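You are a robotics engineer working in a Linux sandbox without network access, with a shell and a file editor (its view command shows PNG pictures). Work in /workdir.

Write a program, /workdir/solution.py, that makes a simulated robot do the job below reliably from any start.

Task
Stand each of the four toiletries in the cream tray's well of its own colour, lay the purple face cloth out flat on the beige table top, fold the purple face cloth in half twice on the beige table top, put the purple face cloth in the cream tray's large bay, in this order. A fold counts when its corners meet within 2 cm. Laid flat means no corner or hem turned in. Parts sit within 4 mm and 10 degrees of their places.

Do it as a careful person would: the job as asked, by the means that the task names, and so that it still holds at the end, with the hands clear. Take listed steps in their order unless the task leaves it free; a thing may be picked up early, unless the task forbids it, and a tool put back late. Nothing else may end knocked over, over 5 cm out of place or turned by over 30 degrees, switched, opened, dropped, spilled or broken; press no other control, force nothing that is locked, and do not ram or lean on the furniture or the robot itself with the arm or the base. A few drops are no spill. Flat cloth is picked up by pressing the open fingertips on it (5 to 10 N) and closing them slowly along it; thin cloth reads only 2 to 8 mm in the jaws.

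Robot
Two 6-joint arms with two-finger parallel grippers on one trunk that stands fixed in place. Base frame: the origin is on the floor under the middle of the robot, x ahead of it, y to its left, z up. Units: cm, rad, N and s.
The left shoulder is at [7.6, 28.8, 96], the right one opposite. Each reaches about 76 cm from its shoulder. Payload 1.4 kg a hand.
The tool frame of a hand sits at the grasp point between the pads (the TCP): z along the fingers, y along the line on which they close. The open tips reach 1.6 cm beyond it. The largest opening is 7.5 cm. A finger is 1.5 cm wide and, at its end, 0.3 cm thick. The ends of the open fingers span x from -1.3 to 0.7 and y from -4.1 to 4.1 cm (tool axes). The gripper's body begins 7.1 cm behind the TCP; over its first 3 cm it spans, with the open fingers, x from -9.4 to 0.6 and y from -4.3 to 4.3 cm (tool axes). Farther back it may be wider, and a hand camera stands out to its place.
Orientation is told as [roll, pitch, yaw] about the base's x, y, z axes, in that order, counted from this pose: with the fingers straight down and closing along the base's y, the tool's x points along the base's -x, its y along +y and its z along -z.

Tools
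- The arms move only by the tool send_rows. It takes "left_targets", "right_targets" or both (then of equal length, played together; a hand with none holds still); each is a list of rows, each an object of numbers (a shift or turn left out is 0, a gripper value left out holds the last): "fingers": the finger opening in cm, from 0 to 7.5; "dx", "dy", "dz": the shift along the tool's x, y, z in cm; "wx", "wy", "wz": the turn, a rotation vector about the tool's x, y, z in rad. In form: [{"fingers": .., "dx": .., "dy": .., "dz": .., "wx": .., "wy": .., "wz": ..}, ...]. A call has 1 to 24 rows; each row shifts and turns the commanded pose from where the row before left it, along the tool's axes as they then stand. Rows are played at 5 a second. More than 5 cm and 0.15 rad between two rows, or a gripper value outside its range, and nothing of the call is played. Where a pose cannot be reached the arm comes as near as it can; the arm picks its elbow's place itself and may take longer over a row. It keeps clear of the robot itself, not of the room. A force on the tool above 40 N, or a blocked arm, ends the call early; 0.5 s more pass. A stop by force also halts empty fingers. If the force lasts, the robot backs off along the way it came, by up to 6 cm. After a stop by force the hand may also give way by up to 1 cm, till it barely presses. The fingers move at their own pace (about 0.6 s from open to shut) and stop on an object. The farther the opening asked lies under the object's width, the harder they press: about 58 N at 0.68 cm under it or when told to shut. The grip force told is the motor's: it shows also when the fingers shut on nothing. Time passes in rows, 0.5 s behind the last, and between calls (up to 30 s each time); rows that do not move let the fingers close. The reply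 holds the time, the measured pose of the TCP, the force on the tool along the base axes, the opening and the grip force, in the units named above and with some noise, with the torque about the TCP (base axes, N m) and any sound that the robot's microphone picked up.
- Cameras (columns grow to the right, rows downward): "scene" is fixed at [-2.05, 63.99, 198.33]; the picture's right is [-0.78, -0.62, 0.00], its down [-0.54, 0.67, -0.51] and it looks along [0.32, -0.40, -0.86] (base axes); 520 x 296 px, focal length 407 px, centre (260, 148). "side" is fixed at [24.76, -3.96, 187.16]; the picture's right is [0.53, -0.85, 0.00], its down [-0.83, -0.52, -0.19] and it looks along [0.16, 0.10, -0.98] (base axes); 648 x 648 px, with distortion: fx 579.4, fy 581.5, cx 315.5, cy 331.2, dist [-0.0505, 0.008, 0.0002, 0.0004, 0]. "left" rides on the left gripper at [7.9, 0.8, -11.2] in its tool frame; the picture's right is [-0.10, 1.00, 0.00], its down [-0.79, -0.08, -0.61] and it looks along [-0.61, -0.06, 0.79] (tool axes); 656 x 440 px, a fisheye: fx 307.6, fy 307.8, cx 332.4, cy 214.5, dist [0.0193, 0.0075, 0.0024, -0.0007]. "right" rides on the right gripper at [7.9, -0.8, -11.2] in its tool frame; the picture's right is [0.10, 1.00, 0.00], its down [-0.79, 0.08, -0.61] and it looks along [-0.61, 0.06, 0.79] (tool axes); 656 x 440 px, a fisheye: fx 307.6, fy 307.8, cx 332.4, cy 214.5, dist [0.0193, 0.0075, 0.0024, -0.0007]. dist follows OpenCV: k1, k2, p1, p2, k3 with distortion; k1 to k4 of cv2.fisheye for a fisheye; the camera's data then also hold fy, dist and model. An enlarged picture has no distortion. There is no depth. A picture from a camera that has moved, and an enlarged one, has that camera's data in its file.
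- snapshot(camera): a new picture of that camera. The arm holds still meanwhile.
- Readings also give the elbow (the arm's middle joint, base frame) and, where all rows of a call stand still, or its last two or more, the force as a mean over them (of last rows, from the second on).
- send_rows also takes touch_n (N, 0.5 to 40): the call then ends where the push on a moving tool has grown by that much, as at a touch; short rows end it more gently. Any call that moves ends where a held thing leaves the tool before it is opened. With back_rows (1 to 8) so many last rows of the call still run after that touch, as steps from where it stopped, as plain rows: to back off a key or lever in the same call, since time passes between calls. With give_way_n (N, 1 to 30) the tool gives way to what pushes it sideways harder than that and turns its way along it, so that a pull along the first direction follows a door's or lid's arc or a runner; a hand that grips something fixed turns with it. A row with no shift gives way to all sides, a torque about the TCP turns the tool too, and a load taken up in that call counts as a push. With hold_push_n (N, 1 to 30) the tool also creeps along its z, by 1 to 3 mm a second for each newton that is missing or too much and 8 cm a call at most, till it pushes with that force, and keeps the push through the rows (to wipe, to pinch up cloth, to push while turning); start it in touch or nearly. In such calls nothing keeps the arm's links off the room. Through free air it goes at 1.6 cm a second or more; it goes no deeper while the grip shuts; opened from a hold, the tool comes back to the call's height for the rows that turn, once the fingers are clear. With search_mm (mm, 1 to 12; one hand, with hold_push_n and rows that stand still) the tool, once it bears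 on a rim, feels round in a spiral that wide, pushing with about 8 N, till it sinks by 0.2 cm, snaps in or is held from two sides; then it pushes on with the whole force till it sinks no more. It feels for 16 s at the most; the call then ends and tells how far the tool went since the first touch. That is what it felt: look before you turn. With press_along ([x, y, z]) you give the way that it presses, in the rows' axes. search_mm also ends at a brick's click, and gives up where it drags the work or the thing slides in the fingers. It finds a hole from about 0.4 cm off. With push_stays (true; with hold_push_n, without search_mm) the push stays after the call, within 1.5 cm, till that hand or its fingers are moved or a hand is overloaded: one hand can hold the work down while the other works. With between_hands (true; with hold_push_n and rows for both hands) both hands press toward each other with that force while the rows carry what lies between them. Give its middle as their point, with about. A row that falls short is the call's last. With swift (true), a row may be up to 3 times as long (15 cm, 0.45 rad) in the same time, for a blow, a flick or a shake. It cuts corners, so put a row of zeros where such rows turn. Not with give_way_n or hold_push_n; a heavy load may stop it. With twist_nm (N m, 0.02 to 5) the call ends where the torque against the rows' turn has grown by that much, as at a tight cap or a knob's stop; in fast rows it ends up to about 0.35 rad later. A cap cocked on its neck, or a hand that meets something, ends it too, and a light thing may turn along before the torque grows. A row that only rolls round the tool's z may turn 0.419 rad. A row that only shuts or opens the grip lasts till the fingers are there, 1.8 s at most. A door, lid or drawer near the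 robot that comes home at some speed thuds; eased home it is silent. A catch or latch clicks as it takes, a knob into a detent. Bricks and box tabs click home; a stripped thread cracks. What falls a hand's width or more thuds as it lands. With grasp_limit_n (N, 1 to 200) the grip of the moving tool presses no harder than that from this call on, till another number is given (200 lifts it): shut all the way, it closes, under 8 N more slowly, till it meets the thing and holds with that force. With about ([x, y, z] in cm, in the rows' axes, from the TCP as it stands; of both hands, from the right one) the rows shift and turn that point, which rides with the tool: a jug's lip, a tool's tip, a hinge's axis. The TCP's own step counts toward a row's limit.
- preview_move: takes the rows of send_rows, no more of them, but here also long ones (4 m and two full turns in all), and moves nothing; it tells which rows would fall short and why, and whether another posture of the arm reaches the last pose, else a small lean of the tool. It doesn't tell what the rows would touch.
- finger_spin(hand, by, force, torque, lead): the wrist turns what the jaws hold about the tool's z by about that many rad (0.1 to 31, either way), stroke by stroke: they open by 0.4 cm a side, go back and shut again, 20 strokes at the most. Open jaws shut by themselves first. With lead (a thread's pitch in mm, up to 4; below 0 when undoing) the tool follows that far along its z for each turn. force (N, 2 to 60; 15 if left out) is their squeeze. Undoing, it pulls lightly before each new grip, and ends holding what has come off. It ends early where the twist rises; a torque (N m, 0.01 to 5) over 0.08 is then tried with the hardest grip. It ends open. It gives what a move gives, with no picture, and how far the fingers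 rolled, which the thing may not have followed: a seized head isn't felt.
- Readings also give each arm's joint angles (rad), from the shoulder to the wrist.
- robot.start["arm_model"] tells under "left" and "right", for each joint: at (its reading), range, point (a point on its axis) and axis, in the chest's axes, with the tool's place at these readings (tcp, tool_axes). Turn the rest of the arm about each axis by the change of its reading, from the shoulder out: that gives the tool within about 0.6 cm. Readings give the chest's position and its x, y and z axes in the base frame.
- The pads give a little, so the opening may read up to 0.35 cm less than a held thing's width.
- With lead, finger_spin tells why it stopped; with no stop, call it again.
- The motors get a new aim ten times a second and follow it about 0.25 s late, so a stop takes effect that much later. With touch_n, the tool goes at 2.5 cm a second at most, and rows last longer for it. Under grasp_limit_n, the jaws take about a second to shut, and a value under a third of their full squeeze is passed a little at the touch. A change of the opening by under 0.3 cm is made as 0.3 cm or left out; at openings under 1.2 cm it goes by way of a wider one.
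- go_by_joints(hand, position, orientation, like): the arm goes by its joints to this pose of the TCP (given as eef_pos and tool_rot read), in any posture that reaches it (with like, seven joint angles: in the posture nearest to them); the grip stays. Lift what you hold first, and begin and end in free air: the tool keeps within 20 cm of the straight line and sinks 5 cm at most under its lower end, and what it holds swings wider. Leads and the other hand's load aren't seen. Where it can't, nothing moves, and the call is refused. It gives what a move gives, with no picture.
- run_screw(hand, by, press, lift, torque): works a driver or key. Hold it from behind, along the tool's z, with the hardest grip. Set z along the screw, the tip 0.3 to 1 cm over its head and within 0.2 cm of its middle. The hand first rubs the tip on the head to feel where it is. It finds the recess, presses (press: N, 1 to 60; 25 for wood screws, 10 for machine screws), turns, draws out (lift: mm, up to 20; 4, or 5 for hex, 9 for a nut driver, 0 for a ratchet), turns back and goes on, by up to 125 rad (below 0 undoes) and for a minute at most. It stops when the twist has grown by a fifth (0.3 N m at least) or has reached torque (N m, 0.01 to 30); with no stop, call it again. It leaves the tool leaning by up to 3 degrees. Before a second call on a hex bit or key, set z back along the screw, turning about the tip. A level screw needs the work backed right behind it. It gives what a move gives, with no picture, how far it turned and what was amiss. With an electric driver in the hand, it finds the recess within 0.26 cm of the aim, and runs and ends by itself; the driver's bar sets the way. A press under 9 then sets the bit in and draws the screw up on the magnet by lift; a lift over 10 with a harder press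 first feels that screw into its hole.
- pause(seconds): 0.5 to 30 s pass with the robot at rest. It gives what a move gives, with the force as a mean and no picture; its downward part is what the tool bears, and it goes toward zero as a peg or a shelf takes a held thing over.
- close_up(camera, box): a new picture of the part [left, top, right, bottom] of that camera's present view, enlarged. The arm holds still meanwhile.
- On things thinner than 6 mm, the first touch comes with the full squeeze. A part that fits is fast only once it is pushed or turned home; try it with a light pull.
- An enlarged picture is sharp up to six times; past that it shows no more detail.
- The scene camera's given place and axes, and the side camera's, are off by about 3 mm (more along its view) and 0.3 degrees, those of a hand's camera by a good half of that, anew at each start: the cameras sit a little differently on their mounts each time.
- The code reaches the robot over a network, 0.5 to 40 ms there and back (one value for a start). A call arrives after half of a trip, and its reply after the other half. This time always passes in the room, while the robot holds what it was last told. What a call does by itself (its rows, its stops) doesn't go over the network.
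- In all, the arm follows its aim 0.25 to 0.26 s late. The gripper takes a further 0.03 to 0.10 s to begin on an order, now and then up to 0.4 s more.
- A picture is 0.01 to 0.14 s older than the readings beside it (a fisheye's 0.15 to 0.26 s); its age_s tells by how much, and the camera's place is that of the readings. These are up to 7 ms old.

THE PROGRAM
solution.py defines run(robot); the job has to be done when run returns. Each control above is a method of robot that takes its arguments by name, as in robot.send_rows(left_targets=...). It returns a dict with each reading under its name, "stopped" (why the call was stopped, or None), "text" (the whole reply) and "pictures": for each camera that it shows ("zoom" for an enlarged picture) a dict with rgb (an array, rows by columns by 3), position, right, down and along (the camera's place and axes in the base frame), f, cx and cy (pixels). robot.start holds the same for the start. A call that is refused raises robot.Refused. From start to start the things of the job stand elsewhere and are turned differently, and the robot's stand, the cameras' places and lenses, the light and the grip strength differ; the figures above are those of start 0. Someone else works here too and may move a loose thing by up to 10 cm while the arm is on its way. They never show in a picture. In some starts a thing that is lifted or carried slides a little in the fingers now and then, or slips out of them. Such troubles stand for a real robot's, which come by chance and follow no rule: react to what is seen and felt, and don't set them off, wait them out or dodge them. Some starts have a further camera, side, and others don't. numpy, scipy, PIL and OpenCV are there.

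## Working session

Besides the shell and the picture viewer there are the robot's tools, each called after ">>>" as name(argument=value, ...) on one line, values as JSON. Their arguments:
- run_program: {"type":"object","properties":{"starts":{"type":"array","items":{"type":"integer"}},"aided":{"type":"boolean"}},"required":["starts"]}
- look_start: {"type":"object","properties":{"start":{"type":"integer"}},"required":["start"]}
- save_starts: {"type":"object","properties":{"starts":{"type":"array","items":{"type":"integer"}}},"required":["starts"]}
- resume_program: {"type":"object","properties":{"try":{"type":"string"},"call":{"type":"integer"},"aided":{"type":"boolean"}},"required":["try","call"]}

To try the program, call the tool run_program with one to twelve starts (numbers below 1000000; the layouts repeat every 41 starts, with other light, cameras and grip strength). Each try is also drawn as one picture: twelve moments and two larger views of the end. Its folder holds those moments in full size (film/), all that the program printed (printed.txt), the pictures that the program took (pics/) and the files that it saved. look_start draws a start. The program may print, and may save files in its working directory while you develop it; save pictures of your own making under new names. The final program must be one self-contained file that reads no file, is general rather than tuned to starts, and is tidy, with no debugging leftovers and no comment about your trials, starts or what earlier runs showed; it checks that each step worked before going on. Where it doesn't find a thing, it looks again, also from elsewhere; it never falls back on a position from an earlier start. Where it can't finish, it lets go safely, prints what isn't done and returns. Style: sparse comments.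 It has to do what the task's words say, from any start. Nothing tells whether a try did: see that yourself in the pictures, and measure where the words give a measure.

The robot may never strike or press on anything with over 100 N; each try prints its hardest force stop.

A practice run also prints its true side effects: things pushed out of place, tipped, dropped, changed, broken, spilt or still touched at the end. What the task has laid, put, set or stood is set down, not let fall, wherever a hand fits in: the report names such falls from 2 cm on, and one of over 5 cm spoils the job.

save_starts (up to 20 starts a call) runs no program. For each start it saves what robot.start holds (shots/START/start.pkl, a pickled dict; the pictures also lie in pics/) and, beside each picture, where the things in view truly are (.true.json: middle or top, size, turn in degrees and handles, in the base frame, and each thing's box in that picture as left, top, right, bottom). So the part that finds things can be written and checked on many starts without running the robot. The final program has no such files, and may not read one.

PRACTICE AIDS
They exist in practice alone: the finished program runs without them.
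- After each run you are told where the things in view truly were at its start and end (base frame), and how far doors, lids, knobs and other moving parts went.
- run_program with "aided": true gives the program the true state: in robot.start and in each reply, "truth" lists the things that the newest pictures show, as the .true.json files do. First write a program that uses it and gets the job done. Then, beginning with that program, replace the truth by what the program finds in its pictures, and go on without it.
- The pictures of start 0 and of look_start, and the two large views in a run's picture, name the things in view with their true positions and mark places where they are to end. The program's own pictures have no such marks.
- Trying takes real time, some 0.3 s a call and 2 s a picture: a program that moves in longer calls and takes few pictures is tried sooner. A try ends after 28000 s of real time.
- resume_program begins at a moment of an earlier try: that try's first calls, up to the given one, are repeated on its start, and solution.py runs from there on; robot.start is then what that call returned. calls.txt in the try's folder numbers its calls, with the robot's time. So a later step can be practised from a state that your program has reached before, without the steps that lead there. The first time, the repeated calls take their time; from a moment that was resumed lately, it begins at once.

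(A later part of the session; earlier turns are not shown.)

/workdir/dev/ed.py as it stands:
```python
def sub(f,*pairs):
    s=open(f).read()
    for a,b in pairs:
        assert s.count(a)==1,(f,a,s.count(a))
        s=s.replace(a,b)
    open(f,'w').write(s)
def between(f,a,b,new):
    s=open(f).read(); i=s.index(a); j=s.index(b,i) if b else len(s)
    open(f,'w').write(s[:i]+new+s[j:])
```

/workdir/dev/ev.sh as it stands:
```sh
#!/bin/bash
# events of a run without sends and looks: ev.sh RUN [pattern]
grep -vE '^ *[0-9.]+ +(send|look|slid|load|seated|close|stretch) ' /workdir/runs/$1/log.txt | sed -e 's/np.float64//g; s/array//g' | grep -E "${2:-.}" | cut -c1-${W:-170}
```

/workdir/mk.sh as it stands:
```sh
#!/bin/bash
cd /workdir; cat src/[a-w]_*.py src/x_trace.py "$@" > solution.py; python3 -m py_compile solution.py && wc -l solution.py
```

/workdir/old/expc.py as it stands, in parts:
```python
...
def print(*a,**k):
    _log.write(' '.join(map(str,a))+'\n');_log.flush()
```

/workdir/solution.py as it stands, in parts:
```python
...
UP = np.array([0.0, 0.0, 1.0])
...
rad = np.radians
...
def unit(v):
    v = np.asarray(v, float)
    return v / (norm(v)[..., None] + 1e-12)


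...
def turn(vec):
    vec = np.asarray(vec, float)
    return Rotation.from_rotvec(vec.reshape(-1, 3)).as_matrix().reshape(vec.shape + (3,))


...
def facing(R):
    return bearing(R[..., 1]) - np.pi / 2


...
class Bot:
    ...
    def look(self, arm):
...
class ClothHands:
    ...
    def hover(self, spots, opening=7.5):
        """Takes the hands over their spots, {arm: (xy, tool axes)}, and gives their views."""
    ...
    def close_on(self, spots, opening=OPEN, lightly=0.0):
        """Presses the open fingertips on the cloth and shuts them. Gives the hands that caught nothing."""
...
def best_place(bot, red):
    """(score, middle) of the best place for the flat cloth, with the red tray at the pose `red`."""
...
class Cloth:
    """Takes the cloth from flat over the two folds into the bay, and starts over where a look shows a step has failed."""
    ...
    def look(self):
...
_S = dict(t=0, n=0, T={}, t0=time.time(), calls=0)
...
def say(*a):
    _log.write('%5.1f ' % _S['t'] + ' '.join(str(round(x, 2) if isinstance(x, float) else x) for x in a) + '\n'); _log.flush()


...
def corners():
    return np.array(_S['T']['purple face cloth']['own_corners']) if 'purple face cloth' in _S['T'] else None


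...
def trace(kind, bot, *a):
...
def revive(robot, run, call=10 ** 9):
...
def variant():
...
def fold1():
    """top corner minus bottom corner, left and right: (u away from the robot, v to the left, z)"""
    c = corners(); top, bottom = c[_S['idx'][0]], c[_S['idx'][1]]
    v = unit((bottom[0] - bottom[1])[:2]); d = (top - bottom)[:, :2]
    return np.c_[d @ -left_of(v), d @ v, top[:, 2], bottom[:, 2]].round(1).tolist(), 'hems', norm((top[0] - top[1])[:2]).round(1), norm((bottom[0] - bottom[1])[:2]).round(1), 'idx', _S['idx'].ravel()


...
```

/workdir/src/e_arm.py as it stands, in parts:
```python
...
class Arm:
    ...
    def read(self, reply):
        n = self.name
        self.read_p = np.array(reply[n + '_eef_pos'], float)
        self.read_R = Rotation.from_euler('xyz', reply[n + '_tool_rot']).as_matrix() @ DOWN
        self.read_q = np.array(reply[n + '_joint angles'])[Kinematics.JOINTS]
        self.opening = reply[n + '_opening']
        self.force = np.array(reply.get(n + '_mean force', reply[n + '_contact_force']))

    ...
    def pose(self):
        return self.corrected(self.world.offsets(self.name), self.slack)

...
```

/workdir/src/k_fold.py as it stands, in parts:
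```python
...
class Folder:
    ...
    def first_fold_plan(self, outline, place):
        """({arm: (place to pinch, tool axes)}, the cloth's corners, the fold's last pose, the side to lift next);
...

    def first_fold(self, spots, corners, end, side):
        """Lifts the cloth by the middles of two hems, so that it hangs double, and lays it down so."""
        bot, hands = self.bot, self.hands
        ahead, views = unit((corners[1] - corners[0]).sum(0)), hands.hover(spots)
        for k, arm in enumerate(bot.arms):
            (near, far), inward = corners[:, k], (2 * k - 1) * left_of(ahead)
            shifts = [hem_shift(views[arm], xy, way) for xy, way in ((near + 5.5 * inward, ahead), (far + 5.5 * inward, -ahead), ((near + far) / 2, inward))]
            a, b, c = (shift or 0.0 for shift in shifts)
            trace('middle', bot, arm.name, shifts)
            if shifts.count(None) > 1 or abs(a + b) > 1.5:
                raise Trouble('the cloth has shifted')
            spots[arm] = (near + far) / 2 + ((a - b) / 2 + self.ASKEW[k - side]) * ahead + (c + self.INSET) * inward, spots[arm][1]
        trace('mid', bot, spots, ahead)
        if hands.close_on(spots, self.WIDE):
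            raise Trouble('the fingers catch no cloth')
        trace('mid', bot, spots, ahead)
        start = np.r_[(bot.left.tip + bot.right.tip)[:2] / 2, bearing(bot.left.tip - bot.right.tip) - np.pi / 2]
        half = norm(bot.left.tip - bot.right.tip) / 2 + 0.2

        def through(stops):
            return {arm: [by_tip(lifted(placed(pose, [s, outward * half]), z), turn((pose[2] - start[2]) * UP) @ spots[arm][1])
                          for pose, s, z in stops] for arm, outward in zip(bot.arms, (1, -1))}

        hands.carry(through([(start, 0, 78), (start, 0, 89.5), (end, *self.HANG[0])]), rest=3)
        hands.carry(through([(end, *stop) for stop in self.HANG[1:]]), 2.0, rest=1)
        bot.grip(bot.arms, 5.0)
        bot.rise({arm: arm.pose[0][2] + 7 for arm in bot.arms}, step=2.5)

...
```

```bash
cd /workdir && ls runs | tr '\n' ' '; ls old; for r in $(ls runs | grep -E '^0(4[3-9]|5[0-5])'); do echo "== $r"; W=150 dev/ev.sh $r 'FOLD|VARIANT|variant' | head -8; done 2>/dev/null | cut -c1-150 | head -150
```

```text
004_start0 005_start4 005_start6 006_start11 006_start20 007_start1 007_start12 007_start14 007_start17 007_start2 007_start21 007_start27 007_start28 007_start33 007_start39 007_start40 007_start7 008_start10 008_start36 008_start39 009_start36 010_start10 010_start36 011_start10 011_start36 011_start37 011_start39 012_start10 013_start10 014_start10 015_start10 016_start12 016_start13 016_start27 016_start5 017_start10 017_start11 017_start12 017_start28 017_start36 017_start6 018_start6 019_start6 020_start6 021_start6 022_start6 023_start6 024_start6 025_start0 025_start21 025_start27 025_start34 025_start5 025_start6 026_start5 027_start5 028_start5 029_start5 030_start6 031_start6 032_start6 033_start6 034_start6 035_start6 036_start6 037_start6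 038_start6 039_start6 040_start6 041_start6 042_start45 042_start51 042_start52 042_start53 042_start57 042_start69 043_start10 043_start11 043_start13 043_start35 043_start36 043_start47 044_start54 044_start76 044_start77 044_start88 044_start92 044_start93 045_start76 046_start76 047_start76 048_start76 049_start76 050_start76 051_start76 052_start76 053_start76 054_start76 055_start76 056_start123 056_start128 056_start133 056_start142 056_start150 056_start158 base.py
exp1.py
exp2.py
exp3.py
exp4.py
exp5.py
exp6.py
exp7.py
exp8.py
exp9.py
expc.py
geo.py
motion0.py
src_ctx10
src_ctx11_under
src_ctx12
src_ctx4
src_ctx6
src_ctx8
src_ctx9
== 043_start10
== 043_start11
== 043_start13
== 043_start35
== 043_start36
== 043_start47
== 044_start54
== 044_start76
== 044_start77
== 044_start88
== 044_start92
== 044_start93
== 045_start76
== 046_start76
== 047_start76
== 048_start76
== 049_start76
== 050_start76
== 051_start76
== 052_start76
== 053_start76
== 054_start76
== 055_start76
```

```bash
cd /workdir && for r in $(ls runs | grep -E '^0(4[4-9]|5[0-5])'); do echo "== $r $(wc -l < runs/$r/log.txt)"; done | tr '\n' ' '; ls runs/055_start76 | head -30 | tr '\n' ' '; echo; for r in 052 053 054 055; do echo == $r; W=210 dev/ev.sh ${r}_start76 | grep -vE 'OUTLINE|CINE|peek' | head -16; done; cat src/y_lab.py; ls -la src/ old/src_ctx12 | head -50
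```

```text
== 044_start54 312 == 044_start76 287 == 044_start77 296 == 044_start88 326 == 044_start92 366 == 044_start93 382 == 045_start76 137 == 046_start76 96 == 047_start76 63 == 048_start76 37 == 049_start76 46 == 050_start76 35 == 051_start76 16 == 052_start76 45 == 053_start76 32 == 054_start76 9 == 055_start76 34 c01_o.png calls.txt film film.png log.txt o01.pkl pics printed.txt solution.py v001.pkl v002.pkl v003.pkl v004.pkl v005.pkl v006.pkl v007.pkl v008.pkl v009.pkl v010.pkl 
== 052
122.0 F1 [[-0.9, 0.2, 75.4, 74.3], [-1.4, 0.2, 74.5, 74.3]] hems 29.7 29.7 idx [3 2 0 1]
133.6  SCOOP left 0.49 shift -0.02 facing 0 lean 0 [-2.  3. 11.] [[34.9, 19.2, 75.6], [33.8, -9.0, 74.3], [32.4, -8.8, 74.4], [34.9, 17.9, 78.9]]
133.6 pose 22.51 78 True 0.0
133.6 pose 18.01 88 True 0.0
133.6 pose 8 98 True 0.54
133.6 pose -2 104.5 False 0.0
139.4 FILM 2 {'centre': [40.3, -0.6, 85.7], 'top_z': 100.3, 'own_corners': [[34.6, 2.4, 98.3], [33.6, -5.3, 74.3], [32.3, -4.6, 74.4], [37.6, -3.8, 96.7]], 'lies_open': 0.18}
139.4 HANG [39.57  0.94 98.49] [[34.6, 2.4, 98.3], [33.6, -5.3, 74.3], [32.3, -4.6, 74.4], [37.6, -3.8, 96.7]]
139.4 pose 0 100 False 0.0
139.4 pose 6 93.5 True 0.75
139.4 pose 12 88 True 0.45
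142.2 FILM 3 {'centre': [41.2, 3.6, 78.7], 'top_z': 90.4, 'own_corners': [[35.4, 9.2, 88.5], [33.6, -5.2, 74.3], [32.4, -4.7, 74.5], [38.5, 2.2, 85.4]], 'lies_open': 0.28}
142.2 TRAIL [39.66  6.02 88.2 ] [[35.4, 9.2, 88.5], [33.6, -5.2, 74.3], [32.4, -4.7, 74.5], [38.5, 2.2, 85.4]] ('L1', [33.6, -5.2, 74.3], 'L2..4', [[-1.2, -0.5, 74.5], [4.9, -7.4, 85.4], [1.8, -14.4, 88.5]], 's
142.2 pose 10 85.5 True 0.45
142.2 pose 8 83 True 0.48
144.0 BACK [39.66  2.16 82.88] [[35.5, 5.3, 83.8], [33.6, -5.2, 74.3], [32.4, -4.7, 74.5], [38.7, -0.9, 79.5]] ('L1', [33.6, -5.2, 74.3], 'L2..4', [[-1.2, -0.5, 74.5], [5.1, -4.3, 79.5], [1.9, -10.5, 83.8]], 's
== 053
122.0 F1 [[-0.9, 0.2, 75.4, 74.3], [-1.4, 0.2, 74.5, 74.3]] hems 29.7 29.7 idx [3 2 0 1]
133.5  SCOOP left 0.7 shift 0.0 facing 0 lean 0 [ 1.  2. 11.] [[34.8, 18.8, 75.6], [33.8, -9.3, 74.3], [32.4, -9.1, 74.4], [34.4, 17.7, 78.4]]
138.4 HANG0 [ 39.82   0.32 106.54] [[35.2, 1.9, 106.7], [36.5, 2.3, 77.6], [33.2, -0.6, 79.2], [37.4, -4.3, 107.5]]
142.0 FILM 2 {'centre': [40.6, -6.8, 92.4], 'top_z': 107.2, 'own_corners': [[35.2, -3.9, 105.7], [36.0, -5.8, 76.6], [32.9, -7.9, 78.4], [37.9, -10.1, 106.6]], 'lies_open': 0.11}
142.0 HANG [ 39.81  -5.59 105.72] [[35.2, -3.9, 105.7], [36.0, -5.8, 76.6], [32.9, -7.9, 78.4], [37.9, -10.1, 106.6]]
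145.1 FILM 3 {'centre': [39.1, 0.7, 78.9], 'top_z': 90.1, 'own_corners': [[34.7, 7.3, 89.3], [36.4, -1.9, 74.3], [31.8, -6.7, 74.3], [37.6, 1.6, 89.1]], 'lies_open': 0.31}
145.1 TRAIL [39.77  6.46 88.26] [[34.7, 7.3, 89.3], [36.4, -1.9, 74.3], [31.8, -6.7, 74.3], [37.6, 1.6, 89.1]] ('L1', [36.4, -1.9, 74.3], 'L2..4', [[-4.6, 4.8, 74.3], [1.2, -3.5, 89.1], [-1.7, -9.2, 89.3]], 'sp
146.8 BACK [39.61  1.6  83.11] [[35.1, 2.9, 84.7], [36.4, -1.9, 74.3], [31.8, -6.7, 74.3], [37.7, -3.1, 83.5]] ('L1', [36.4, -1.9, 74.3], 'L2..4', [[-4.6, 4.8, 74.3], [1.3, 1.2, 83.5], [-1.3, -4.8, 84.7]], 'spr
148.8 PLACED [40.02  1.22 77.42] [[35.8, 2.7, 79.6], [36.4, -1.9, 74.2], [31.8, -6.7, 74.3], [38.5, -3.3, 79.1]] ('L1', [36.4, -1.9, 74.2], 'L2..4', [[-4.6, 4.8, 74.3], [2.1, 1.4, 79.1], [-0.6, -4.6, 79.6]], 's
151.4 F2 [[35.8, -3.6, 77.8], [36.4, -1.9, 74.2], [31.8, -6.7, 74.3], [36.3, -7.2, 76.8]] ('L1', [36.4, -1.9, 74.2], 'L2..4', [[-4.6, 4.8, 74.3], [-0.1, 5.3, 76.8], [-0.6, 1.7, 77.8]], 'spread', 6.6)
151.4 FILM 4 {'centre': [39.2, -0.9, 75.3], 'top_z': 77.8, 'own_corners': [[35.8, -3.6, 77.8], [36.4, -1.9, 74.2], [31.8, -6.7, 74.3], [36.3, -7.2, 76.8]], 'lies_open': 0.31}
== 054
105.0 TROUBLE 7 a hand falls short: row 1 (row 1: the arm would meet the other arm; short by 1.2 cm and 0.087 rad) 
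== 055
108.3  SCOOP [('l', 0.22, 3.5, -90, 6, [-5.0, -1.0, 18.0]), ('r', 0.34, 2.3, -270, 6, [-4.0, -0.0, 14.0])] [[58.1, 19.2, 75.0], [56.7, -10.3, 74.3], [31.2, -8.4, 75.2], [32.5, 18.2, 75.5]]
108.3  HELD [('l', [2.6, 12.02], 0.22), ('r', [2.6, -12.02], 0.34)]
116.0  UNDER 14 6 [([-3.6, 0.7], (0.78)), ([-3.9, 0.9], (0.81))] ('err', [[-2.5, -0.0], [-3.3, 0.1]], [[31.4, 20.5, 74.3], [31.9, -9.0, 74.3]])
123.5  PLACED [('l', [1.4, -0.2, 77.9], 0.22), ('r', [0.3, 0.1, 76.5], 0.31)] ([[0.1, -2.0, 79.1, 74.3], [0.4, 0.3, 77.4, 74.3]], [[31.4, 20.5], [32.0, -9.0]])
126.9 F1 26 8 [[-1.8, -1.0, 76.7, 74.3], [-1.9, -0.6, 75.9, 74.3]] hems 29.1 29.5 idx [3 2 0 1]


def run(robot):
    bot = revive(robot, '044_start76', 56); k = variant()
    cloth = Cloth(bot, corners()[:, :2].mean(0)); hands, folder = cloth.hands, cloth.folder
    pin = [2.0, 2.0, 2.0, 2.0][k]
    hands.SCOOPS[1] = (pin, 4.0, rad([5, 12]), 0.135)
    try:
        o = cloth.look(); place = best_place(bot, bot.world.pose('red'))[1]; side = 0; _S['filming'] = True
        cloth.open_corners = folder.first_fold(*folder.first_fold_grips(o), np.array([32.5, place[1], 0]), side); cloth.centre = cloth.open_corners.mean(0) + [7, 0]
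        say('F1', _S['calls'], _S['n'], *fold1())
        for arm in bot.arms: bot.look(arm)
    except Exception as e:
        trace('trouble', None, e)
    print(_S['t'], _S['calls'], round(time.time() - _S['t0']))
old/src_ctx12:
total 192
drwxr-xr-x 2 agent agent  4096 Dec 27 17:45 .
drwxr-xr-x 9 agent agent  4096 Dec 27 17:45 ..
-rw-r--r-- 1 agent agent  5324 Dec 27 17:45 a_geo.py
-rw-r--r-- 1 agent agent  7176 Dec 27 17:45 b_view.py
-rw-r--r-- 1 agent agent 19288 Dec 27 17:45 c_world.py
-rw-r--r-- 1 agent agent  7461 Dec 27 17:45 d_find.py
-rw-r--r-- 1 agent agent  9185 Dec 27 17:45 e_arm.py
-rw-r--r-- 1 agent agent  8682 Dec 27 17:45 f_bot.py
-rw-r--r-- 1 agent agent 17290 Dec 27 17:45 g_toiletries.py
-rw-r--r-- 1 agent agent  6402 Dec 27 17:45 h_outline.py
-rw-r--r-- 1 agent agent 15560 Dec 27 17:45 i_hands.py
-rw-r--r-- 1 agent agent  8103 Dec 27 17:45 j_cloth.py
-rw-r--r-- 1 agent agent 11235 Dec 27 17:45 k_fold.py
-rw-r--r-- 1 agent agent  8250 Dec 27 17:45 l_job.py
-rw-r--r-- 1 agent agent 12651 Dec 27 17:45 x_trace.py
-rw-r--r-- 1 agent agent   748 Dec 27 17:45 y_bottles.py
-rw-r--r-- 1 agent agent  1252 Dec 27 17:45 y_flat.py
-rw-r--r-- 1 agent agent  6304 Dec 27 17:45 y_fold.py
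-rw-r--r-- 1 agent agent   658 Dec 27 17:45 y_full.py
-rw-r--r-- 1 agent agent   755 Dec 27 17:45 y_lab.py

src/:
total 196
drwxr-xr-x  2 agent agent  4096 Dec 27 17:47 .
drwxr-xr-x 11 agent agent  4096 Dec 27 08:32 ..
-rw-r--r--  1 agent agent  5357 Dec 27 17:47 a_geo.py
-rw-r--r--  1 agent agent  7176 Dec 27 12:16 b_view.py
-rw-r--r--  1 agent agent 19288 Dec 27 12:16 c_world.py
-rw-r--r--  1 agent agent  7873 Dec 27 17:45 d_find.py
-rw-r--r--  1 agent agent  9624 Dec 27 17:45 e_arm.py
-rw-r--r--  1 agent agent  9059 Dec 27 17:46 f_bot.py
-rw-r--r--  1 agent agent 17652 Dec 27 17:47 g_toiletries.py
-rw-r--r--  1 agent agent  6048 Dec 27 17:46 h_outline.py
-rw-r--r--  1 agent agent 15895 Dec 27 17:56 i_hands.py
-rw-r--r--  1 agent agent  8453 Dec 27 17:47 j_cloth.py
-rw-r--r--  1 agent agent 10620 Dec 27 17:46 k_fold.py
-rw-r--r--  1 agent agent  9454 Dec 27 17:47 l_job.py
-rw-r--r--  1 agent agent   912 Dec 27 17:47 m_run.py
-rw-r--r--  1 agent agent 11931 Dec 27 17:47 x_trace.py
-rw-r--r--  1 agent agent   748 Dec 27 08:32 y_bottles.py
-rw-r--r--  1 agent agent  1252 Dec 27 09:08 y_flat.py
-rw-r--r--  1 agent agent  6304 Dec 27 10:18 y_fold.py
-rw-r--r--  1 agent agent   305 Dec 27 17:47 y_full.py
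-rw-r--r--  1 agent agent   755 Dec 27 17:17 y_lab.py
```

```bash
cd /workdir && for s in 54 76 77 88 92 93; do echo == $s; W=190 dev/ev.sh 044_start$s 'MID|F1|F2|TROUBLE' | cut -c1-175 | head -12; done; for r in 049 050 051; do echo == $r;  W=170 dev/ev.sh ${r}_start76 'F1|F2|TROUBLE'; done
```

```text
== 54
119.3  MID [('l', 'aim', 0.78, 'tip', 1.05, -2.2, 7.5), ('r', 'aim', -0.87, 'tip', -0.9, 1.5, 7.5)] sides [29.42 29.41] z [74.3 74.4 74.4 74.7] view 23
128.4  MID [('l', 'aim', 0.78, 'tip', 0.92, -2.1, 0.34), ('r', 'aim', -0.87, 'tip', -0.84, 1.9, 0.5)] sides [24.41 26.52] z [74.3 74.3 74.4 74.7] view 23
142.1 F1 71 (3.5, (0.2, -1.3), 77) [[-4.8, -1.4, 74.3, 75.0], [-1.3, -1.2, 74.5, 74.3]] hems 29.5 29.5 idx [2 1 3 0]
158.8 TROUBLE 82 the left hand does not reach that far 
177.0 TROUBLE 93 the left hand does not reach that far 
327.2  MID [('l', 'aim', -0.96, 'tip', -1.09, -1.6, 7.48), ('r', 'aim', -0.72, 'tip', -0.83, 1.7, 7.5)] sides [29.45 29.4 ] z [74.3 74.3 74.3 74.4] view 57
336.4 TROUBLE 179 the fingers catch no cloth 
352.8  MID [('l', 'aim', -0.69, 'tip', -0.92, -1.8, 7.5), ('r', 'aim', -0.68, 'tip', -0.78, 1.6, 7.5)] sides [28.62 28.6 ] z [74.3 74.4 74.3 74.5] view 61
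361.9  MID [('l', 'aim', -0.69, 'tip', -0.44, -2.1, 0.59), ('r', 'aim', -0.68, 'tip', -0.59, 1.9, 0.19)] sides [26.32 26.6 ] z [74.3 74.3 74.3 74.5] view 61
376.4 F1 197 (3.5, (-1.0, -1.0), 77) [[-1.5, 0.1, 74.4, 74.4], [-0.8, -0.4, 74.7, 74.3]] hems 29.9 29.4 idx [2 1 3 0]
394.1 TROUBLE 208 the left hand does not reach that far 
== 76
 62.1 TROUBLE 36 the cloth has left the fingers 
101.3  MID [('l', 'aim', -0.23, 'tip', 0.01, -1.5, 7.45), ('r', 'aim', -0.11, 'tip', 0.18, 2.2, 7.51)] sides [29.4  29.21] z [75.2 74.5 75.  74.3] view 23
105.9  MID [('l', 'aim', -0.23, 'tip', 0.03, -2.0, 0.36), ('r', 'aim', -0.11, 'tip', -0.18, 2.1, 0.36)] sides [26.3  26.41] z [75.2 74.6 74.9 74.3] view 23
120.0 F1 69 (3.5, (-0.7, -0.7), 77) [[-0.9, 0.2, 75.4, 74.3], [-1.4, 0.2, 74.5, 74.3]] hems 29.7 29.7 idx [3 2 0 1]
190.8  MID [('l', 'aim', 0.84, 'tip', 0.96, -2.2, 7.51), ('r', 'aim', 0.91, 'tip', 1.2, 1.7, 7.51)] sides [28.54 28.8 ] z [74.3 74.4 74.3 75.2] view 37
195.4  MID [('l', 'aim', 0.84, 'tip', 1.48, -2.3, 0.4), ('r', 'aim', 0.91, 'tip', 1.13, 1.9, 0.38)] sides [26.71 24.52] z [74.4 74.5 74.3 75.3] view 37
209.7 F1 119 (3.5, (0.2, 0.2), 80) [[-4.5, -0.4, 74.3, 74.3], [-3.4, -1.3, 74.3, 74.3]] hems 29.8 28.9 idx [3 2 0 1]
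284.1  MID [('l', 'aim', 0.7, 'tip', 0.83, -1.9, 7.45), ('r', 'aim', -0.56, 'tip', -0.44, 2.1, 7.51)] sides [29.02 29.5 ] z [74.9 74.5 74.5 74.5] view 51
293.3  MID [('l', 'aim', 0.7, 'tip', 1.04, -2.3, 0.59), ('r', 'aim', -0.56, 'tip', -0.16, 2.1, 0.61)] sides [26.51 25.92] z [74.9 74.5 74.5 74.5] view 51
307.3 F1 169 (3.5, (0.2, -1.2), 77) [[-2.3, -1.9, 74.8, 74.5], [0.5, -1.8, 74.7, 74.3]] hems 29.8 29.8 idx [3 2 0 1]
340.7 F2 192 0 L1 [33.3, -8.5, 74.3] L2..4 [[0.6, 1.9, 74.6], [0.3, 1.4, 75.2], [3.0, 0.7, 77.1]] spread 3.1
359.1 TROUBLE 202 the fingers did not get all layers 
== 77
 76.5  MID [('l', 'aim', 0.47, 'tip', 0.66, -1.7, 7.46), ('r', 'aim', -0.79, 'tip', -0.77, 1.8, 7.49)] sides [28.88 29.31] z [74.3 74.3 74.5 74.9] view 19
 85.6  MID [('l', 'aim', 0.47, 'tip', 0.8, -2.0, 0.33), ('r', 'aim', -0.79, 'tip', -0.55, 1.9, 0.36)] sides [23.81 26.51] z [74.3 74.3 74.5 74.7] view 19
 99.8 F1 56 (2.9, (0.2, -0.8), 77) [[-3.0, -0.7, 74.3, 74.3], [-1.3, -0.5, 74.3, 74.3]] hems 29.5 29.6 idx [2 1 3 0]
116.2 TROUBLE 67 the left hand does not reach that far 
217.7 TROUBLE 116 the cloth has left the fingers 
241.2 TROUBLE 128 the left hand does not reach that far 
256.2 TROUBLE 139 the left hand does not reach that far 
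270.8 TROUBLE 150 the left hand does not reach that far 
285.5 TROUBLE 161 the left hand does not reach that far 
299.6 TROUBLE 172 the left hand does not reach that far 
314.0 TROUBLE 183 the left hand does not reach that far 
332.9 TROUBLE 194 the left hand does not reach that far 
== 88
150.3  MID [('l', 'aim', -1.39, 'tip', -1.25, -1.4, 7.46), ('r', 'aim', 0.84, 'tip', 0.94, 1.9, 7.49)] sides [29.3  29.22] z [74.3 74.5 74.3 74.4] view 27
154.9  MID [('l', 'aim', -1.39, 'tip', -1.67, -2.0, 0.38), ('r', 'aim', 0.84, 'tip', 1.08, 2.2, 0.38)] sides [26.3 24.8] z [74.3 74.6 74.3 74.5] view 27
168.7 F1 92 (3.5, (-1.6, 0.2), 77) [[1.8, 2.2, 74.3, 74.6], [-4.3, 3.2, 74.5, 74.6]] hems 29.3 29.7 idx [3 0 2 1]
207.8 TROUBLE 117 a hand falls short: row 1 (row 1: the arm would meet the other arm; short by 3.8 cm and 0.087 rad) 
324.2  MID [('l', 'aim', 0.31, 'tip', 0.03, -2.1, 7.46), ('r', 'aim', -0.99, 'tip', -0.93, 1.7, 7.46)] sides [29.12 29.58] z [74.3 74.5 75.7 74.4] view 54
333.3  MID [('l', 'aim', 0.31, 'tip', 0.14, -2.1, 0.38), ('r', 'aim', -0.99, 'tip', -1.03, 2.0, 0.61)] sides [25.84 26.11] z [74.3 74.5 75.6 74.3] view 54
347.3 F1 191 (4.5, (0.2, -1.0), 77) [[-2.1, -1.5, 74.3, 74.3], [0.6, -1.4, 74.8, 74.3]] hems 29.6 29.6 idx [2 1 3 0]
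== 92
 35.6 TROUBLE 23 the cloth has left the fingers 
235.6  MID [('l', 'aim', -0.0, 'tip', -0.29, -1.7, 7.5), ('r', 'aim', 0.3, 'tip', 0.29, 2.4, 7.47)] sides [29.41 28.92] z [74.3 74.4 74.7 74.3] view 41
244.7  MID [('l', 'aim', -0.0, 'tip', -0.07, -2.0, 0.48), ('r', 'aim', 0.3, 'tip', 0.42, 2.4, 0.36)] sides [26.33 26.13] z [74.3 74.4 74.7 74.3] view 41
258.2 F1 140 (3.5, (0.2, 0.2), 78.5) [[-1.2, 0.4, 74.5, 74.3], [-1.4, 0.7, 75.2, 74.8]] hems 29.5 29.8 idx [3 2 0 1]
292.4  MID [('l', 'aim', -1.02, 'tip', -0.76, -2.4, 7.44), ('r', 'aim', 0.66, 'tip', 0.79, 1.9, 7.47)] sides [29.2  29.12] z [74.4 74.6 74.3 74.3] view 51
302.2  MID [('l', 'aim', -1.02, 'tip', -0.78, -2.3, 0.33), ('r', 'aim', 0.66, 'tip', 0.58, 2.1, 0.57)] sides [25.  26.5] z [74.5 74.7 74.3 74.3] view 51
315.9 F1 173 (3.5, (-1.3, 0.2), 77) [[1.6, 0.8, 75.2, 74.5], [-1.1, 1.2, 75.3, 74.7]] hems 29.6 29.8 idx [3 2 0 1]
358.1  MID [('l', 'aim', 0.55, 'tip', 0.82, -2.3, 7.5), ('r', 'aim', -0.25, 'tip', -0.0, 1.9, 7.5)] sides [29.61 29.58] z [74.4 74.4 74.3 74.3] view 61
362.7  MID [('l', 'aim', 0.55, 'tip', 0.62, -2.2, 0.33), ('r', 'aim', -0.25, 'tip', -0.09, 1.9, 0.36)] sides [24.11 26.52] z [74.5 74.4 74.3 74.3] view 61
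376.4 F1 206 (3.5, (0.2, -0.8), 78) [[-2.5, -1.4, 74.7, 74.4], [-0.4, -0.8, 75.0, 74.5]] hems 29.5 30.0 idx [3 2 0 1]
405.6 F2 228 0 L1 [33.8, -13.5, 74.4] L2..4 [[-0.5, 0.8, 74.9], [-0.1, 1.1, 75.5], [1.5, -0.4, 76.5]] spread 2.3
== 93
 80.4  MID [('l', 'aim', 0.54, 'tip', 0.59, -1.8, 7.46), ('r', 'aim', -0.42, 'tip', -0.27, 2.0, 7.5)] sides [29.21 29.3 ] z [74.3 74.9 75.  74.3] view 18
 85.6  MID [('l', 'aim', 0.54, 'tip', 0.59, -2.1, 0.22), ('r', 'aim', -0.42, 'tip', -0.19, 2.1, 0.37)] sides [27.7 26.4] z [74.3 74.6 75.  74.3] view 18
 99.4 F1 55 (3.5, (0.2, -1.0), 77) [[-5.5, -2.3, 74.3, 74.4], [-1.6, -2.3, 74.3, 74.3]] hems 29.9 29.6 idx [3 2 0 1]
136.6  MID [('l', 'aim', -0.44, 'tip', -0.22, -1.9, 7.46), ('r', 'aim', 0.67, 'tip', 0.78, 2.1, 7.48)] sides [29.4  29.22] z [74.3 74.3 74.6 74.3] view 28
145.8  MID [('l', 'aim', -0.44, 'tip', -0.12, -2.3, 0.48), ('r', 'aim', 0.67, 'tip', 0.81, 2.2, 0.43)] sides [26.5 24.6] z [74.4 74.3 74.6 74.3] view 28
160.5 F1 88 (3.5, (-0.7, 0.2), 78) [[-1.6, 0.8, 74.4, 74.3], [-3.8, 1.0, 74.3, 74.4]] hems 29.7 29.8 idx [3 2 0 1]
340.6  MID [('l', 'aim', 0.43, 'tip', 0.26, -2.1, 7.46), ('r', 'aim', -0.53, 'tip', -0.51, 1.7, 7.5)] sides [29.71 29.11] z [74.3 74.6 74.3 74.7] view 57
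349.9 TROUBLE 191 the fingers catch no cloth 
372.2 TROUBLE 203 the cloth has left the fingers 
381.9  MID [('l', 'aim', 0.75, 'tip', 0.88, -2.0, 7.5), ('r', 'aim', -0.27, 'tip', -0.12, 1.6, 7.5)] sides [28.5  29.63] z [74.4 74.6 74.3 74.5] view 65
387.5  MID [('l', 'aim', 0.75, 'tip', 0.92, -2.3, 0.32), ('r', 'aim', -0.27, 'tip', -0.07, 1.7, 0.37)] sides [26.41 26.5 ] z [74.3 74.7 74.3 74.6] view 65
401.9 F1 221 (3.5, (0.2, -1.0), 77) [[-3.1, -0.6, 74.4, 74.4], [-1.1, -0.2, 75.0, 74.4]] hems 29.5 29.8 idx [2 1 3 0]
== 049
139.2 F1 29 9 [[-5.8, -4.0, 74.3, 74.3], [-1.1, 0.2, 75.5, 74.7]] hems 25.9 29.7 idx [3 2 0 1]
== 050
128.7 F1 21 8 [[-2.8, -1.5, 74.5, 74.3], [0.7, -0.9, 75.1, 74.6]] hems 29.3 29.7 idx [3 2 0 1]
== 051
113.6 TROUBLE 10 the cloth has left the fingers 
```

```bash
cd /workdir && for r in $(ls runs | grep -E '^04[23]'); do echo "== $r"; W=175 dev/ev.sh $r 'F1|F2|STAGE [0-9]+ [12]|TROUBLE' | head -7; done | cut -c1-175
```

```text
== 042_start45
150.6 TROUBLE 102 a hand falls short: None 
178.8 TROUBLE 117 the blue one is not where it was 
180.8 TROUBLE 119 no toiletry can be reached 
182.5 TROUBLE 121 no toiletry can be reached 
184.1 TROUBLE 123 no toiletry can be reached 
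185.7 TROUBLE 125 no toiletry can be reached 
187.4 TROUBLE 127 no toiletry can be reached 
== 042_start51
195.8 TROUBLE 112 the pink one has moved 
336.4 STAGE 213 1 None 0 [2.0, 2.3, 27.0, 28.8, 29.0, 30.8] [[29.4, 10.1, 74.5], [27.4, -18.8, 75.1], [27.3, -16.8, 74.3], [31.0, 11.8, 75.0]]
354.4 TROUBLE 220 the cloth has left the fingers 
449.8 STAGE 276 1 1 0 [5.8, 7.3, 27.9, 28.3, 29.1, 30.9] [[35.6, 11.4, 77.3], [37.1, -16.9, 75.5], [29.9, -15.9, 74.6], [30.1, 13.2, 75.2]]
480.5 STAGE 300 2 2 0 [0.7, 1.6, 1.6, 1.7, 2.4, 2.8] [[27.5, -15.5, 75.3], [30.0, -16.7, 75.0], [29.9, -15.1, 74.3], [29.2, -15.3, 76.1]]
505.1 TROUBLE 312 the fingers did not get all layers 
511.9 STAGE 317 2 2 0 [0.6, 1.5, 1.7, 2.2, 2.5, 2.7] [[29.8, -16.3, 75.2], [32.0, -17.9, 75.2], [32.0, -16.4, 74.3], [30.3, -16.0, 76.1]]
== 042_start52
202.2 TROUBLE 133 the blue one is not where it was 
218.9 TROUBLE 141 the blue one has moved 
234.9 TROUBLE 146 the blue one is not where it was 
312.5 TROUBLE 183 the blue one has moved 
318.0 TROUBLE 185 the blue one is not where it was 
338.6 TROUBLE 191 the blue one is not where it was 
345.5 TROUBLE 195 the blue one is not where it was 
== 042_start53
304.0 STAGE 189 1 1 1 [6.0, 8.0, 28.1, 28.2, 29.6, 31.2] [[35.1, 0.2, 77.3], [29.5, -2.0, 74.3], [28.7, 27.6, 74.3], [36.7, 28.4, 75.5]]
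343.9 STAGE 214 2 2 1 [0.4, 3.8, 4.0, 4.1, 7.8, 7.9] [[32.4, 28.4, 75.6], [28.4, 27.4, 76.8], [28.6, 27.0, 74.3], [36.2, 28.6, 75.3]]
388.7 STAGE 238 2 None 1 [3.0, 3.7, 3.9, 6.9, 7.5, 10.5] [[33.0, 28.8, 75.6], [26.5, 26.5, 74.4], [29.4, 27.4, 74.3], [36.7, 29.0, 75.1]]
510.4 TROUBLE 295 the right hand does not reach that far 
588.6 TROUBLE 332 a hand falls short: row 1 (row 1: the arm would meet the other arm; short by 2.9 cm and 0.07 rad) 
== 042_start57
317.8 STAGE 206 1 1 1 [5.9, 8.4, 28.4, 28.7, 29.2, 31.1] [[35.4, -2.5, 77.2], [29.8, -4.4, 74.3], [27.3, 24.7, 74.4], [35.6, 26.2, 75.5]]
355.4 STAGE 229 2 2 1 [4.2, 4.2, 4.9, 6.3, 8.3, 11.2] [[31.3, 22.9, 75.6], [25.8, 19.8, 76.0], [27.2, 23.8, 74.3], [35.3, 25.7, 75.3]]
396.6 STAGE 251 2 None 1 [0.9, 5.6, 5.7, 6.0, 6.4, 11.6] [[38.9, 55.9, 75.5], [40.3, 50.4, 75.5], [39.8, 56.0, 74.7], [36.3, 61.3, 75.2]]
== 042_start69
342.5 STAGE 227 1 1 1 [6.9, 7.4, 27.8, 27.8, 29.0, 30.7] [[37.2, -18.6, 77.5], [30.7, -20.9, 74.3], [29.4, 8.1, 74.3], [36.7, 9.2, 77.5]]
369.1 STAGE 247 2 2 1 [2.1, 3.0, 6.5, 6.7, 7.0, 8.0] [[35.9, 7.6, 76.7], [29.4, 5.1, 76.4], [29.4, 8.1, 74.3], [35.9, 9.7, 77.2]]
383.5 TROUBLE 257 the fingers did not get all layers 
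390.4 STAGE 262 2 2 1 [2.3, 3.3, 7.3, 7.9, 8.1, 9.5] [[40.6, 7.5, 76.3], [32.8, 5.3, 75.7], [33.4, 8.5, 74.3], [41.2, 9.7, 76.4]]
404.3 TROUBLE 272 the fingers did not get all layers 
411.4 STAGE 277 2 2 1 [2.2, 3.3, 5.9, 7.4, 7.4, 8.1] [[43.6, 7.0, 76.3], [37.9, 5.3, 74.9], [36.3, 8.2, 74.3], [44.3, 9.1, 76.4]]
425.9 TROUBLE 287 the fingers did not get all layers 
== 043_start10
104.2 F1 67 (4.5, 0, 77) [[-1.2, 0.4, 74.7, 74.3], [-0.9, 0.1, 75.0, 74.5]] hems 29.7 29.4 idx [3 2 0 1]
107.7 STAGE 72 1 1 [0.9, 1.3, 29.3, 29.4, 29.7, 29.8] [[34.1, 14.6, 74.3], [33.4, -14.8, 74.5], [32.5, -14.7, 75.0], [32.9, 15.0, 74.7]]
153.5 TROUBLE 98 the fingers catch no cloth 
179.2 TROUBLE 116 the cloth has left the fingers 
403.7 F1 241 (4.5, -0.6, 76) [[-2.0, 0.4, 75.0, 74.5], [-2.1, 0.7, 74.9, 74.3]] hems 29.5 29.8 idx [3 2 0 1]
407.2 STAGE 246 1 1 [2.0, 2.2, 29.2, 29.5, 29.8, 30.3] [[33.9, 14.2, 74.5], [34.1, -15.6, 74.3], [32.0, -14.9, 74.9], [31.9, 14.6, 75.0]]
== 043_start11
107.6 F1 59 (3.5, -0.6, 76) [[-1.6, -0.2, 74.3, 74.5], [-1.2, 0.1, 74.3, 74.3]] hems 29.4 29.7 idx [2 1 3 0]
118.0 STAGE 66 1 1 [1.2, 1.6, 29.4, 29.5, 29.6, 29.7] [[33.5, -12.3, 74.3], [32.3, -12.2, 74.3], [32.1, 17.2, 74.3], [33.7, 17.4, 74.5]]
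155.7 TROUBLE 90 the fingers catch no cloth 
254.3 TROUBLE 152 the cloth has shifted 
346.6 TROUBLE 206 the fingers catch no cloth 
== 043_start13
126.1 F1 74 (3.5, 0, 77) [[-1.5, 0.3, 74.8, 74.3], [-1.4, -0.0, 74.6, 74.6]] hems 29.9 29.6 idx [3 2 0 1]
129.7 STAGE 79 1 1 [1.4, 1.5, 29.6, 29.6, 29.9, 29.9] [[34.1, 9.1, 74.3], [33.8, -20.5, 74.6], [32.4, -20.5, 74.6], [32.6, 9.4, 74.8]]
168.2 TROUBLE 104 the fingers catch no cloth 
196.8 TROUBLE 122 the cloth has left the fingers 
307.7 F1 184 (3.5, 0, 76) [[-1.0, 0.2, 75.5, 74.4], [-1.4, 0.6, 75.4, 74.3]] hems 29.1 29.4 idx [0 3 1 2]
311.2 STAGE 189 1 1 [1.0, 1.5, 28.9, 29.1, 29.4, 29.7] [[31.2, 8.5, 75.5], [32.2, 8.3, 74.4], [33.6, -21.1, 74.3], [32.2, -20.6, 75.4]]
344.1 TROUBLE 213 the fingers catch no cloth 
== 043_start35
110.7 F1 59 (3.5, 0.6, 76) [[-3.8, -0.4, 74.6, 74.3], [-3.7, -0.4, 74.3, 74.3]] hems 29.6 29.6 idx [3 2 0 1]
121.1 STAGE 66 1 1 [3.7, 3.8, 29.5, 29.6, 29.6, 30.2] [[34.3, 20.2, 74.3], [34.6, -9.4, 74.3], [30.9, -9.8, 74.3], [30.5, 19.8, 74.6]]
159.1 TROUBLE 92 the fingers catch no cloth 
203.0 TROUBLE 122 the fingers catch no cloth 
263.8 F1 155 (4.5, 0, 77) [[-1.6, -0.1, 75.0, 74.3], [-1.3, -0.0, 74.7, 74.3]] hems 29.7 29.8 idx [3 2 0 1]
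274.3 STAGE 162 1 1 [1.3, 1.6, 29.7, 29.7, 29.8, 29.8] [[34.2, 19.8, 74.3], [33.8, -10.0, 74.3], [32.5, -10.0, 74.7], [32.6, 19.7, 75.0]]
397.1 F1 225 (4.5, 0, 76) [[-2.1, 0.5, 74.4, 74.3], [-1.9, 0.0, 74.6, 74.5]] hems 29.8 29.3 idx [3 2 0 1]
== 043_start36
106.6 F1 59 (4.5, 0, 76) [[-5.1, -1.5, 74.3, 74.3], [-1.7, -1.2, 74.3, 74.3]] hems 29.7 29.8 idx [2 1 3 0]
109.8 STAGE 64 1 1 [2.0, 5.3, 28.8, 29.7, 29.8, 31.0] [[34.5, -20.4, 74.3], [32.8, -21.5, 74.3], [30.3, 8.1, 74.3], [35.4, 9.4, 74.3]]
311.7 F1 170 (3.5, 0, 77) [[-1.2, 0.1, 74.8, 74.3], [-0.7, 0.1, 75.0, 74.5]] hems 29.5 29.5 idx [1 0 2 3]
314.9 STAGE 175 1 1 [0.7, 1.2, 29.4, 29.5, 29.5, 29.7] [[33.5, -21.0, 75.0], [32.3, 8.5, 74.8], [33.5, 8.4, 74.3], [34.2, -21.1, 74.5]]
362.8 TROUBLE 201 the fingers catch no cloth 
406.1 TROUBLE 230 the fingers catch no cloth 
== 043_start47
 40.4 TROUBLE 23 the cloth has left the fingers 
130.5 F1 71 (3.5, 0, 76) [[-2.3, -0.9, 75.2, 74.4], [-0.9, -0.5, 75.1, 74.3]] hems 29.5 29.8 idx [3 2 0 1]
134.0 STAGE 76 1 1 [1.0, 2.4, 29.0, 29.5, 29.8, 30.4] [[34.3, 15.4, 74.4], [32.9, -14.4, 74.3], [32.0, -14.9, 75.1], [32.0, 14.6, 75.2]]
182.4 TROUBLE 102 the fingers catch no cloth 
280.5 TROUBLE 160 the fingers catch no cloth 
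```

```bash
cd /workdir && cp -r src old/src_ctx13
cat > src/y_lab.py <<'E'


def run(robot):
    bot = revive(robot, '044_start76', 56); k = variant()
    cloth = Cloth(bot, corners()[:, :2].mean(0)); hands, folder = cloth.hands, cloth.folder
    twist = rad([22, 35, 22, 22][k])
    folder.ASKEW = np.array([-0.15, -0.15])
    try:
        o = cloth.look(); place = best_place(bot, bot.world.pose('red'))[1]
        spots, cs4, end, side = folder.first_fold_plan(o, place)
        say('PLAN', side, [(round(math.degrees(facing(R))), round(math.degrees(math.acos(min(1, -R[2, 2]))))) for _, R in spots.values()])
        folder.first_fold(spots, cs4, end, side, twist * (2 * side - 1))
        for arm in bot.arms: bot.look(arm)
        say('F1', _S['calls'], _S['n'], side, *fold1())
    except Exception as e:
        trace('trouble', None, e)
    print(_S['t'], _S['calls'], round(time.time() - _S['t0']))
E
python - <<'E'
exec(open('dev/ed.py').read())
sub('src/k_fold.py',
("def first_fold(self, spots, corners, end, side):","def first_fold(self, spots, corners, end, side, twist):"),
("ahead, views = unit((corners[1] - corners[0]).sum(0)), hands.hover(spots)",
 "ahead, square = unit((corners[1] - corners[0]).sum(0)), {arm: R for arm, (_, R) in spots.items()}\n        spots = {arm: (xy, turn(twist * UP) @ R) for arm, (xy, R) in spots.items()}\n        views = hands.hover(spots)"),
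("if hands.close_on(spots, self.WIDE):","if hands.close_on(spots, self.WIDE / math.cos(twist)):"),
("turn((pose[2] - start[2]) * UP) @ spots[arm][1])","turn((pose[2] - start[2]) * UP) @ square[arm])"))
E
rm -rf view/lock*; ./mk.sh src/y_lab.py; python -c "import ast;ast.parse(open('solution.py').read())"; cat src/e_arm.py | sed -n 1,189p
```

```text
2673 solution.py


def hand_shape(opening):
    """Balls (x, y, z, radius) that cover the hand and the space that its fingers close over, in tool axes."""
    balls = [(x, side * (opening / 2 + 0.08 * back), 1.6 - back, 0.3) for back in (0.3, 1.6, 3.1, 4.6, 6.1, 7.6)
             for x in np.linspace(0.4, -0.9 - 0.5 * back, 2 + int(back / 2.5)) for side in (-1, 0, 1)]
    balls += [(x, y, -8.1, 1.0) for x in np.linspace(-8.4, -0.4, 5) for y in np.linspace(-3.6, 3.6, 5)]
    balls += [(x, y, -11.5, 2.2) for x in (-7.4, -4.4, -1.4) for y in (-4, 0, 4)]
    return np.array(balls + [(-4.1, 0, -15, 4.5), (-4.1, 0, -21, 5), (3.5, 0, -13, 2), (7.9, 0, -11.2, 2.8)])


class Arm:
    """One arm's readings, and where its hand truly is once the joint offsets are allowed for."""
    GIVE = np.array([0, 0.24, 0.17, 0.45, 1.2, 0]) / 1000

    def __init__(self, name, start, world):
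        self.name, self.world = name, world
        self.kin = Kinematics(start['arm_model'][name], np.array(start['chest position']))
        self.slack, self.tint, self.held, self.aim = np.zeros(6), None, None, None
        # The offsets tilt the hand but leave its grasp point true at a pose in the middle of the reach.
        self.middle = self.kin.inverse(lifted(self.kin.base + [33, 0], 90), DOWN)[0]
        p, _, points, axes = self.kin.forward(self.middle)
        self.zeroing, self.middle_sag = np.cross(axes, p - points).T, self.sag(self.middle)
        self.read(start)

    def read(self, reply):
        n = self.name
        self.read_p = np.array(reply[n + '_eef_pos'], float)
        self.read_R = Rotation.from_euler('xyz', reply[n + '_tool_rot']).as_matrix() @ DOWN
        self.read_q = np.array(reply[n + '_joint angles'])[Kinematics.JOINTS]
        self.opening = reply[n + '_opening']
        self.force = np.array(reply.get(n + '_mean force', reply[n + '_contact_force']))

    def sag(self, q):
        """How far the hand's weight bends each joint."""
        p, R, points, axes = self.kin.forward(q)
        return self.GIVE * (np.cross(UP, p + R @ [-2, 0, -13] - points) * axes).sum(1)

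    def error(self, q, offsets, slack):
        """The shift and turn from the pose that is read at these joint angles to the true one."""
        true = q + offsets + slack + self.sag(q) - self.middle_sag
        p, R, _, _ = self.kin.forward(np.array([q, true, self.middle, self.middle + offsets]))
        return p[1] - p[0] - (p[3] - p[2]), R[1] @ R[0].T

    def corrected(self, offsets, slack):
        shift, rotation = self.error(self.read_q, offsets, slack)
        return self.read_p + shift, rotation @ self.read_R

    @property
    def pose(self):
        return self.corrected(self.world.offsets(self.name), self.slack)

    @property
    def tip(self):
        p, R = self.pose
        return p + R @ TIP

    def joints(self):
        return self.kin.refine(*self.pose, self.read_q, 3)[0]

    def heading(self, p):
        return bearing(np.asarray(p)[..., :2] - self.kin.base)

    def as_read(self, p, R):
        """What the readings will be when the hand truly has this pose."""
        offsets = self.world.offsets(self.name)
        q, margin = self.kin.inverse(p, R)
        shift, rotation = self.error(q - offsets if margin > -0.5 else self.read_q, offsets, self.slack)
        return p - shift, rotation.T @ R

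    def load(self):
        colour, foot, axis = self.held
        p, R = self.pose
        return colour, p + R @ foot, R @ axis

    def hold(self, colour, foot, axis):
        p, R = self.pose
        self.held = colour, R.T @ (foot - p), R.T @ axis

    def notice_slide(self, opening_before):
        """Fingers that have closed further on their load have slid from its body to its cap."""
        if self.held and self.opening < opening_before - 0.3:
            colour, foot, axis = self.held
            self.held = colour, foot - axis * max(TOILETRIES[colour][1] + 0.5 + foot @ axis, 0), axis
            return True
        return False

    def holds(self):
        """Whether the fingers still have the toiletry, if only by its cap."""
        return self.opening > 2 * TOILETRIES[self.held[0]][0] * CAP_SHARE - 0.5

    def balls(self, q, opening):
        p, R, joints, _ = self.kin.forward(q)
        shape = hand_shape(opening)
        forearm = joints[..., 3:4, :] + (joints[..., 2:3, :] - joints[..., 3:4, :]) * np.linspace(0, 1, 5)[:, None]
        centres = np.concatenate([p[..., None, :] + shape[:, :3] @ flipped(R), forearm], -2)
        return centres, np.r_[shape[:, 3], [4.5] * 5]

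    def solve(self, p, R, elbow):
        """Joint angles for these poses, and which of them are within easy reach."""
        q, margin = self.kin.inverse(p, R)
        read = q - self.world.offsets(self.name)
        free = np.minimum(read - self.kin.range[:, 0], self.kin.range[:, 1] - read).min(-1)
        return q, (np.minimum(margin, free) > 0.04) & (q[..., 2] > elbow)

    def gaps(self, q, opening, ignore=(), flying=False):
        """The clearance of hand and forearm. When `flying`, the fingertips and the load must keep off the table too."""
        centres, radii = self.balls(q, opening)
        gaps = self.world.clearance(centres, ignore) - radii
        gaps = np.where((radii > 0.5) | flying, np.minimum(gaps, centres[..., 2] - radii - TABLE_Z), gaps).min(-1)
        stand = np.maximum(centres[..., 0] - PLATE[0], centres[..., 2] - PLATE[2]) - radii
        gaps = np.where(stand.min(-1) > 1.2, gaps, np.minimum(gaps, -1))
        if flying and self.held:
            p, R = self.kin.forward(q)[:2]
            hull = p[..., None, :] + cylinder(*self.held, 0) @ flipped(R)
            gaps = np.minimum(gaps, np.minimum(self.world.clearance(hull, ignore), hull[..., 2] - TABLE_Z - 1).min(-1))
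        return gaps

    def room(self, p, R, opening, ignore=(), elbow=0.8, flying=False):
        """The clearance at these poses; far below zero where they are out of easy reach."""
        q, good = self.solve(p, R, elbow)
        room = np.full(good.shape, -99.0)
        if good.any():
            room[good] = self.gaps(q[good], opening, ignore, flying)
        return room

    def column(self, q, levels):
        """Joint angles that raise the hand from `q` to each level, drawn in and leaned out only as the reach demands."""
        p, R = self.kin.forward(q)[:2]
        pull, lean = (a.ravel() for a in np.meshgrid([0, 0.7, 1.5, 2.5, 4, 6, 8, 11, 14, 18], rad([0, 6, 14, 25])))
        out = lifted(toward(self.heading(p)), 0)
        raised, good = self.solve(lifted(p - pull[:, None] * out, 0) + levels[:, None, None] * UP,
                                  turn(lean[:, None] * np.cross(out, UP)) @ R, 0.7)
        best = np.where(good, pull + 25 * lean, np.inf).argmin(1)
        column = [q]
        for k, level in enumerate(levels):
            column.append(raised[k, best[k]] if level > p[2] + 0.3 and good[k].any() else column[-1])
        return np.array(column[1:])

    def route(self, p, R, opening, step):
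        """Poses that lead to the goal as low as there is room for; None if every way is blocked."""
        goal, margin = self.kin.inverse(p, R)
        if margin < -0.05:
            return None
        levels = min(self.pose[0][2], p[2]) + np.array([0, 1.2, 2.5, 4, 5.5, 7.5, 9.5, 12, 14.5, 17, 20, 23])
        ends = [self.column(q, np.minimum(levels, 103)) for q in (self.joints(), goal)]
        tucked = [np.tile(self.kin.inverse(lifted(self.kin.base + 15 * toward(a), 99), tool(a))[0], (len(levels), 1))
                  for a in (self.heading(self.pose[0]), self.heading(p))]
        for stops in (ends, ends[:1] + tucked + ends[1:]):
            grid = np.concatenate([np.linspace(a, b, 2 + int(np.abs(b - a).max() / 0.035))[:-1] for a, b in zip(stops, stops[1:])] + [ends[1][None]])
            places, axes = self.kin.forward(grid)[:2]
            way = cheapest_way(places, self.gaps(grid, opening, flying=True), 0.04 if self.held else 0.004)
            if way:
                return thinned([(places[node], axes[node]) for node in way[:-1]] + [(p, R)], step)
        return None


def cheapest_way(places, gaps, dread):
    """Nodes (stage, level) through a grid of hand places, from the foot of its first column to the foot of its last."""
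    risk = np.maximum(2.6 - gaps, 0) ** 2 + dread * (places[..., 2] - TABLE_Z) + 1e6 * (gaps < 0.25)
    climb = [0.25 * (places[i, :, 2] - places[i, 0, 2]) + np.cumsum(np.maximum(min(gaps[i, 0], 0.5) - 0.3 - gaps[i], 0)) * fear
             for i, fear in ((0, 100), (-1, 1e6))]
    total, came = climb[0] + np.minimum(risk[0], 30), []
    levels = np.arange(len(total))
    for stage in risk[1:]:
        options = total + np.where(np.abs(levels[:, None] - levels) > 1, np.inf, 0.15 * np.abs(levels[:, None] - levels))
        came.append(options.argmin(1))
        total = options.min(1) + stage
    total += climb[1]
    if total.min() > 1e5:
        return None
    way = [total.argmin()]
    for before in came[::-1]:
        way.insert(0, before[way[0]])
    return [(0, k) for k in range(way[0])] + list(enumerate(way)) + [(len(came), k) for k in range(way[-1] - 1, -1, -1)]


def rows_between(a, b, step):
    return max(norm(b[0] - a[0]) / step, norm(rotvec(a[1].T @ b[1])) / 0.14)


def thinned(poses, step):
    """Leaves out the poses that one straight row passes anyway."""
    kept = poses[:1]
    for pose, following in zip(poses[1:], poses[2:]):
        stray = norm(np.cross(pose[0] - kept[-1][0], unit(following[0] - kept[-1][0])))
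        if rows_between(kept[-1], following, step) > 0.97 or stray > 0.4:
            kept.append(pose)
    return kept[1:] + poses[-1:]
```

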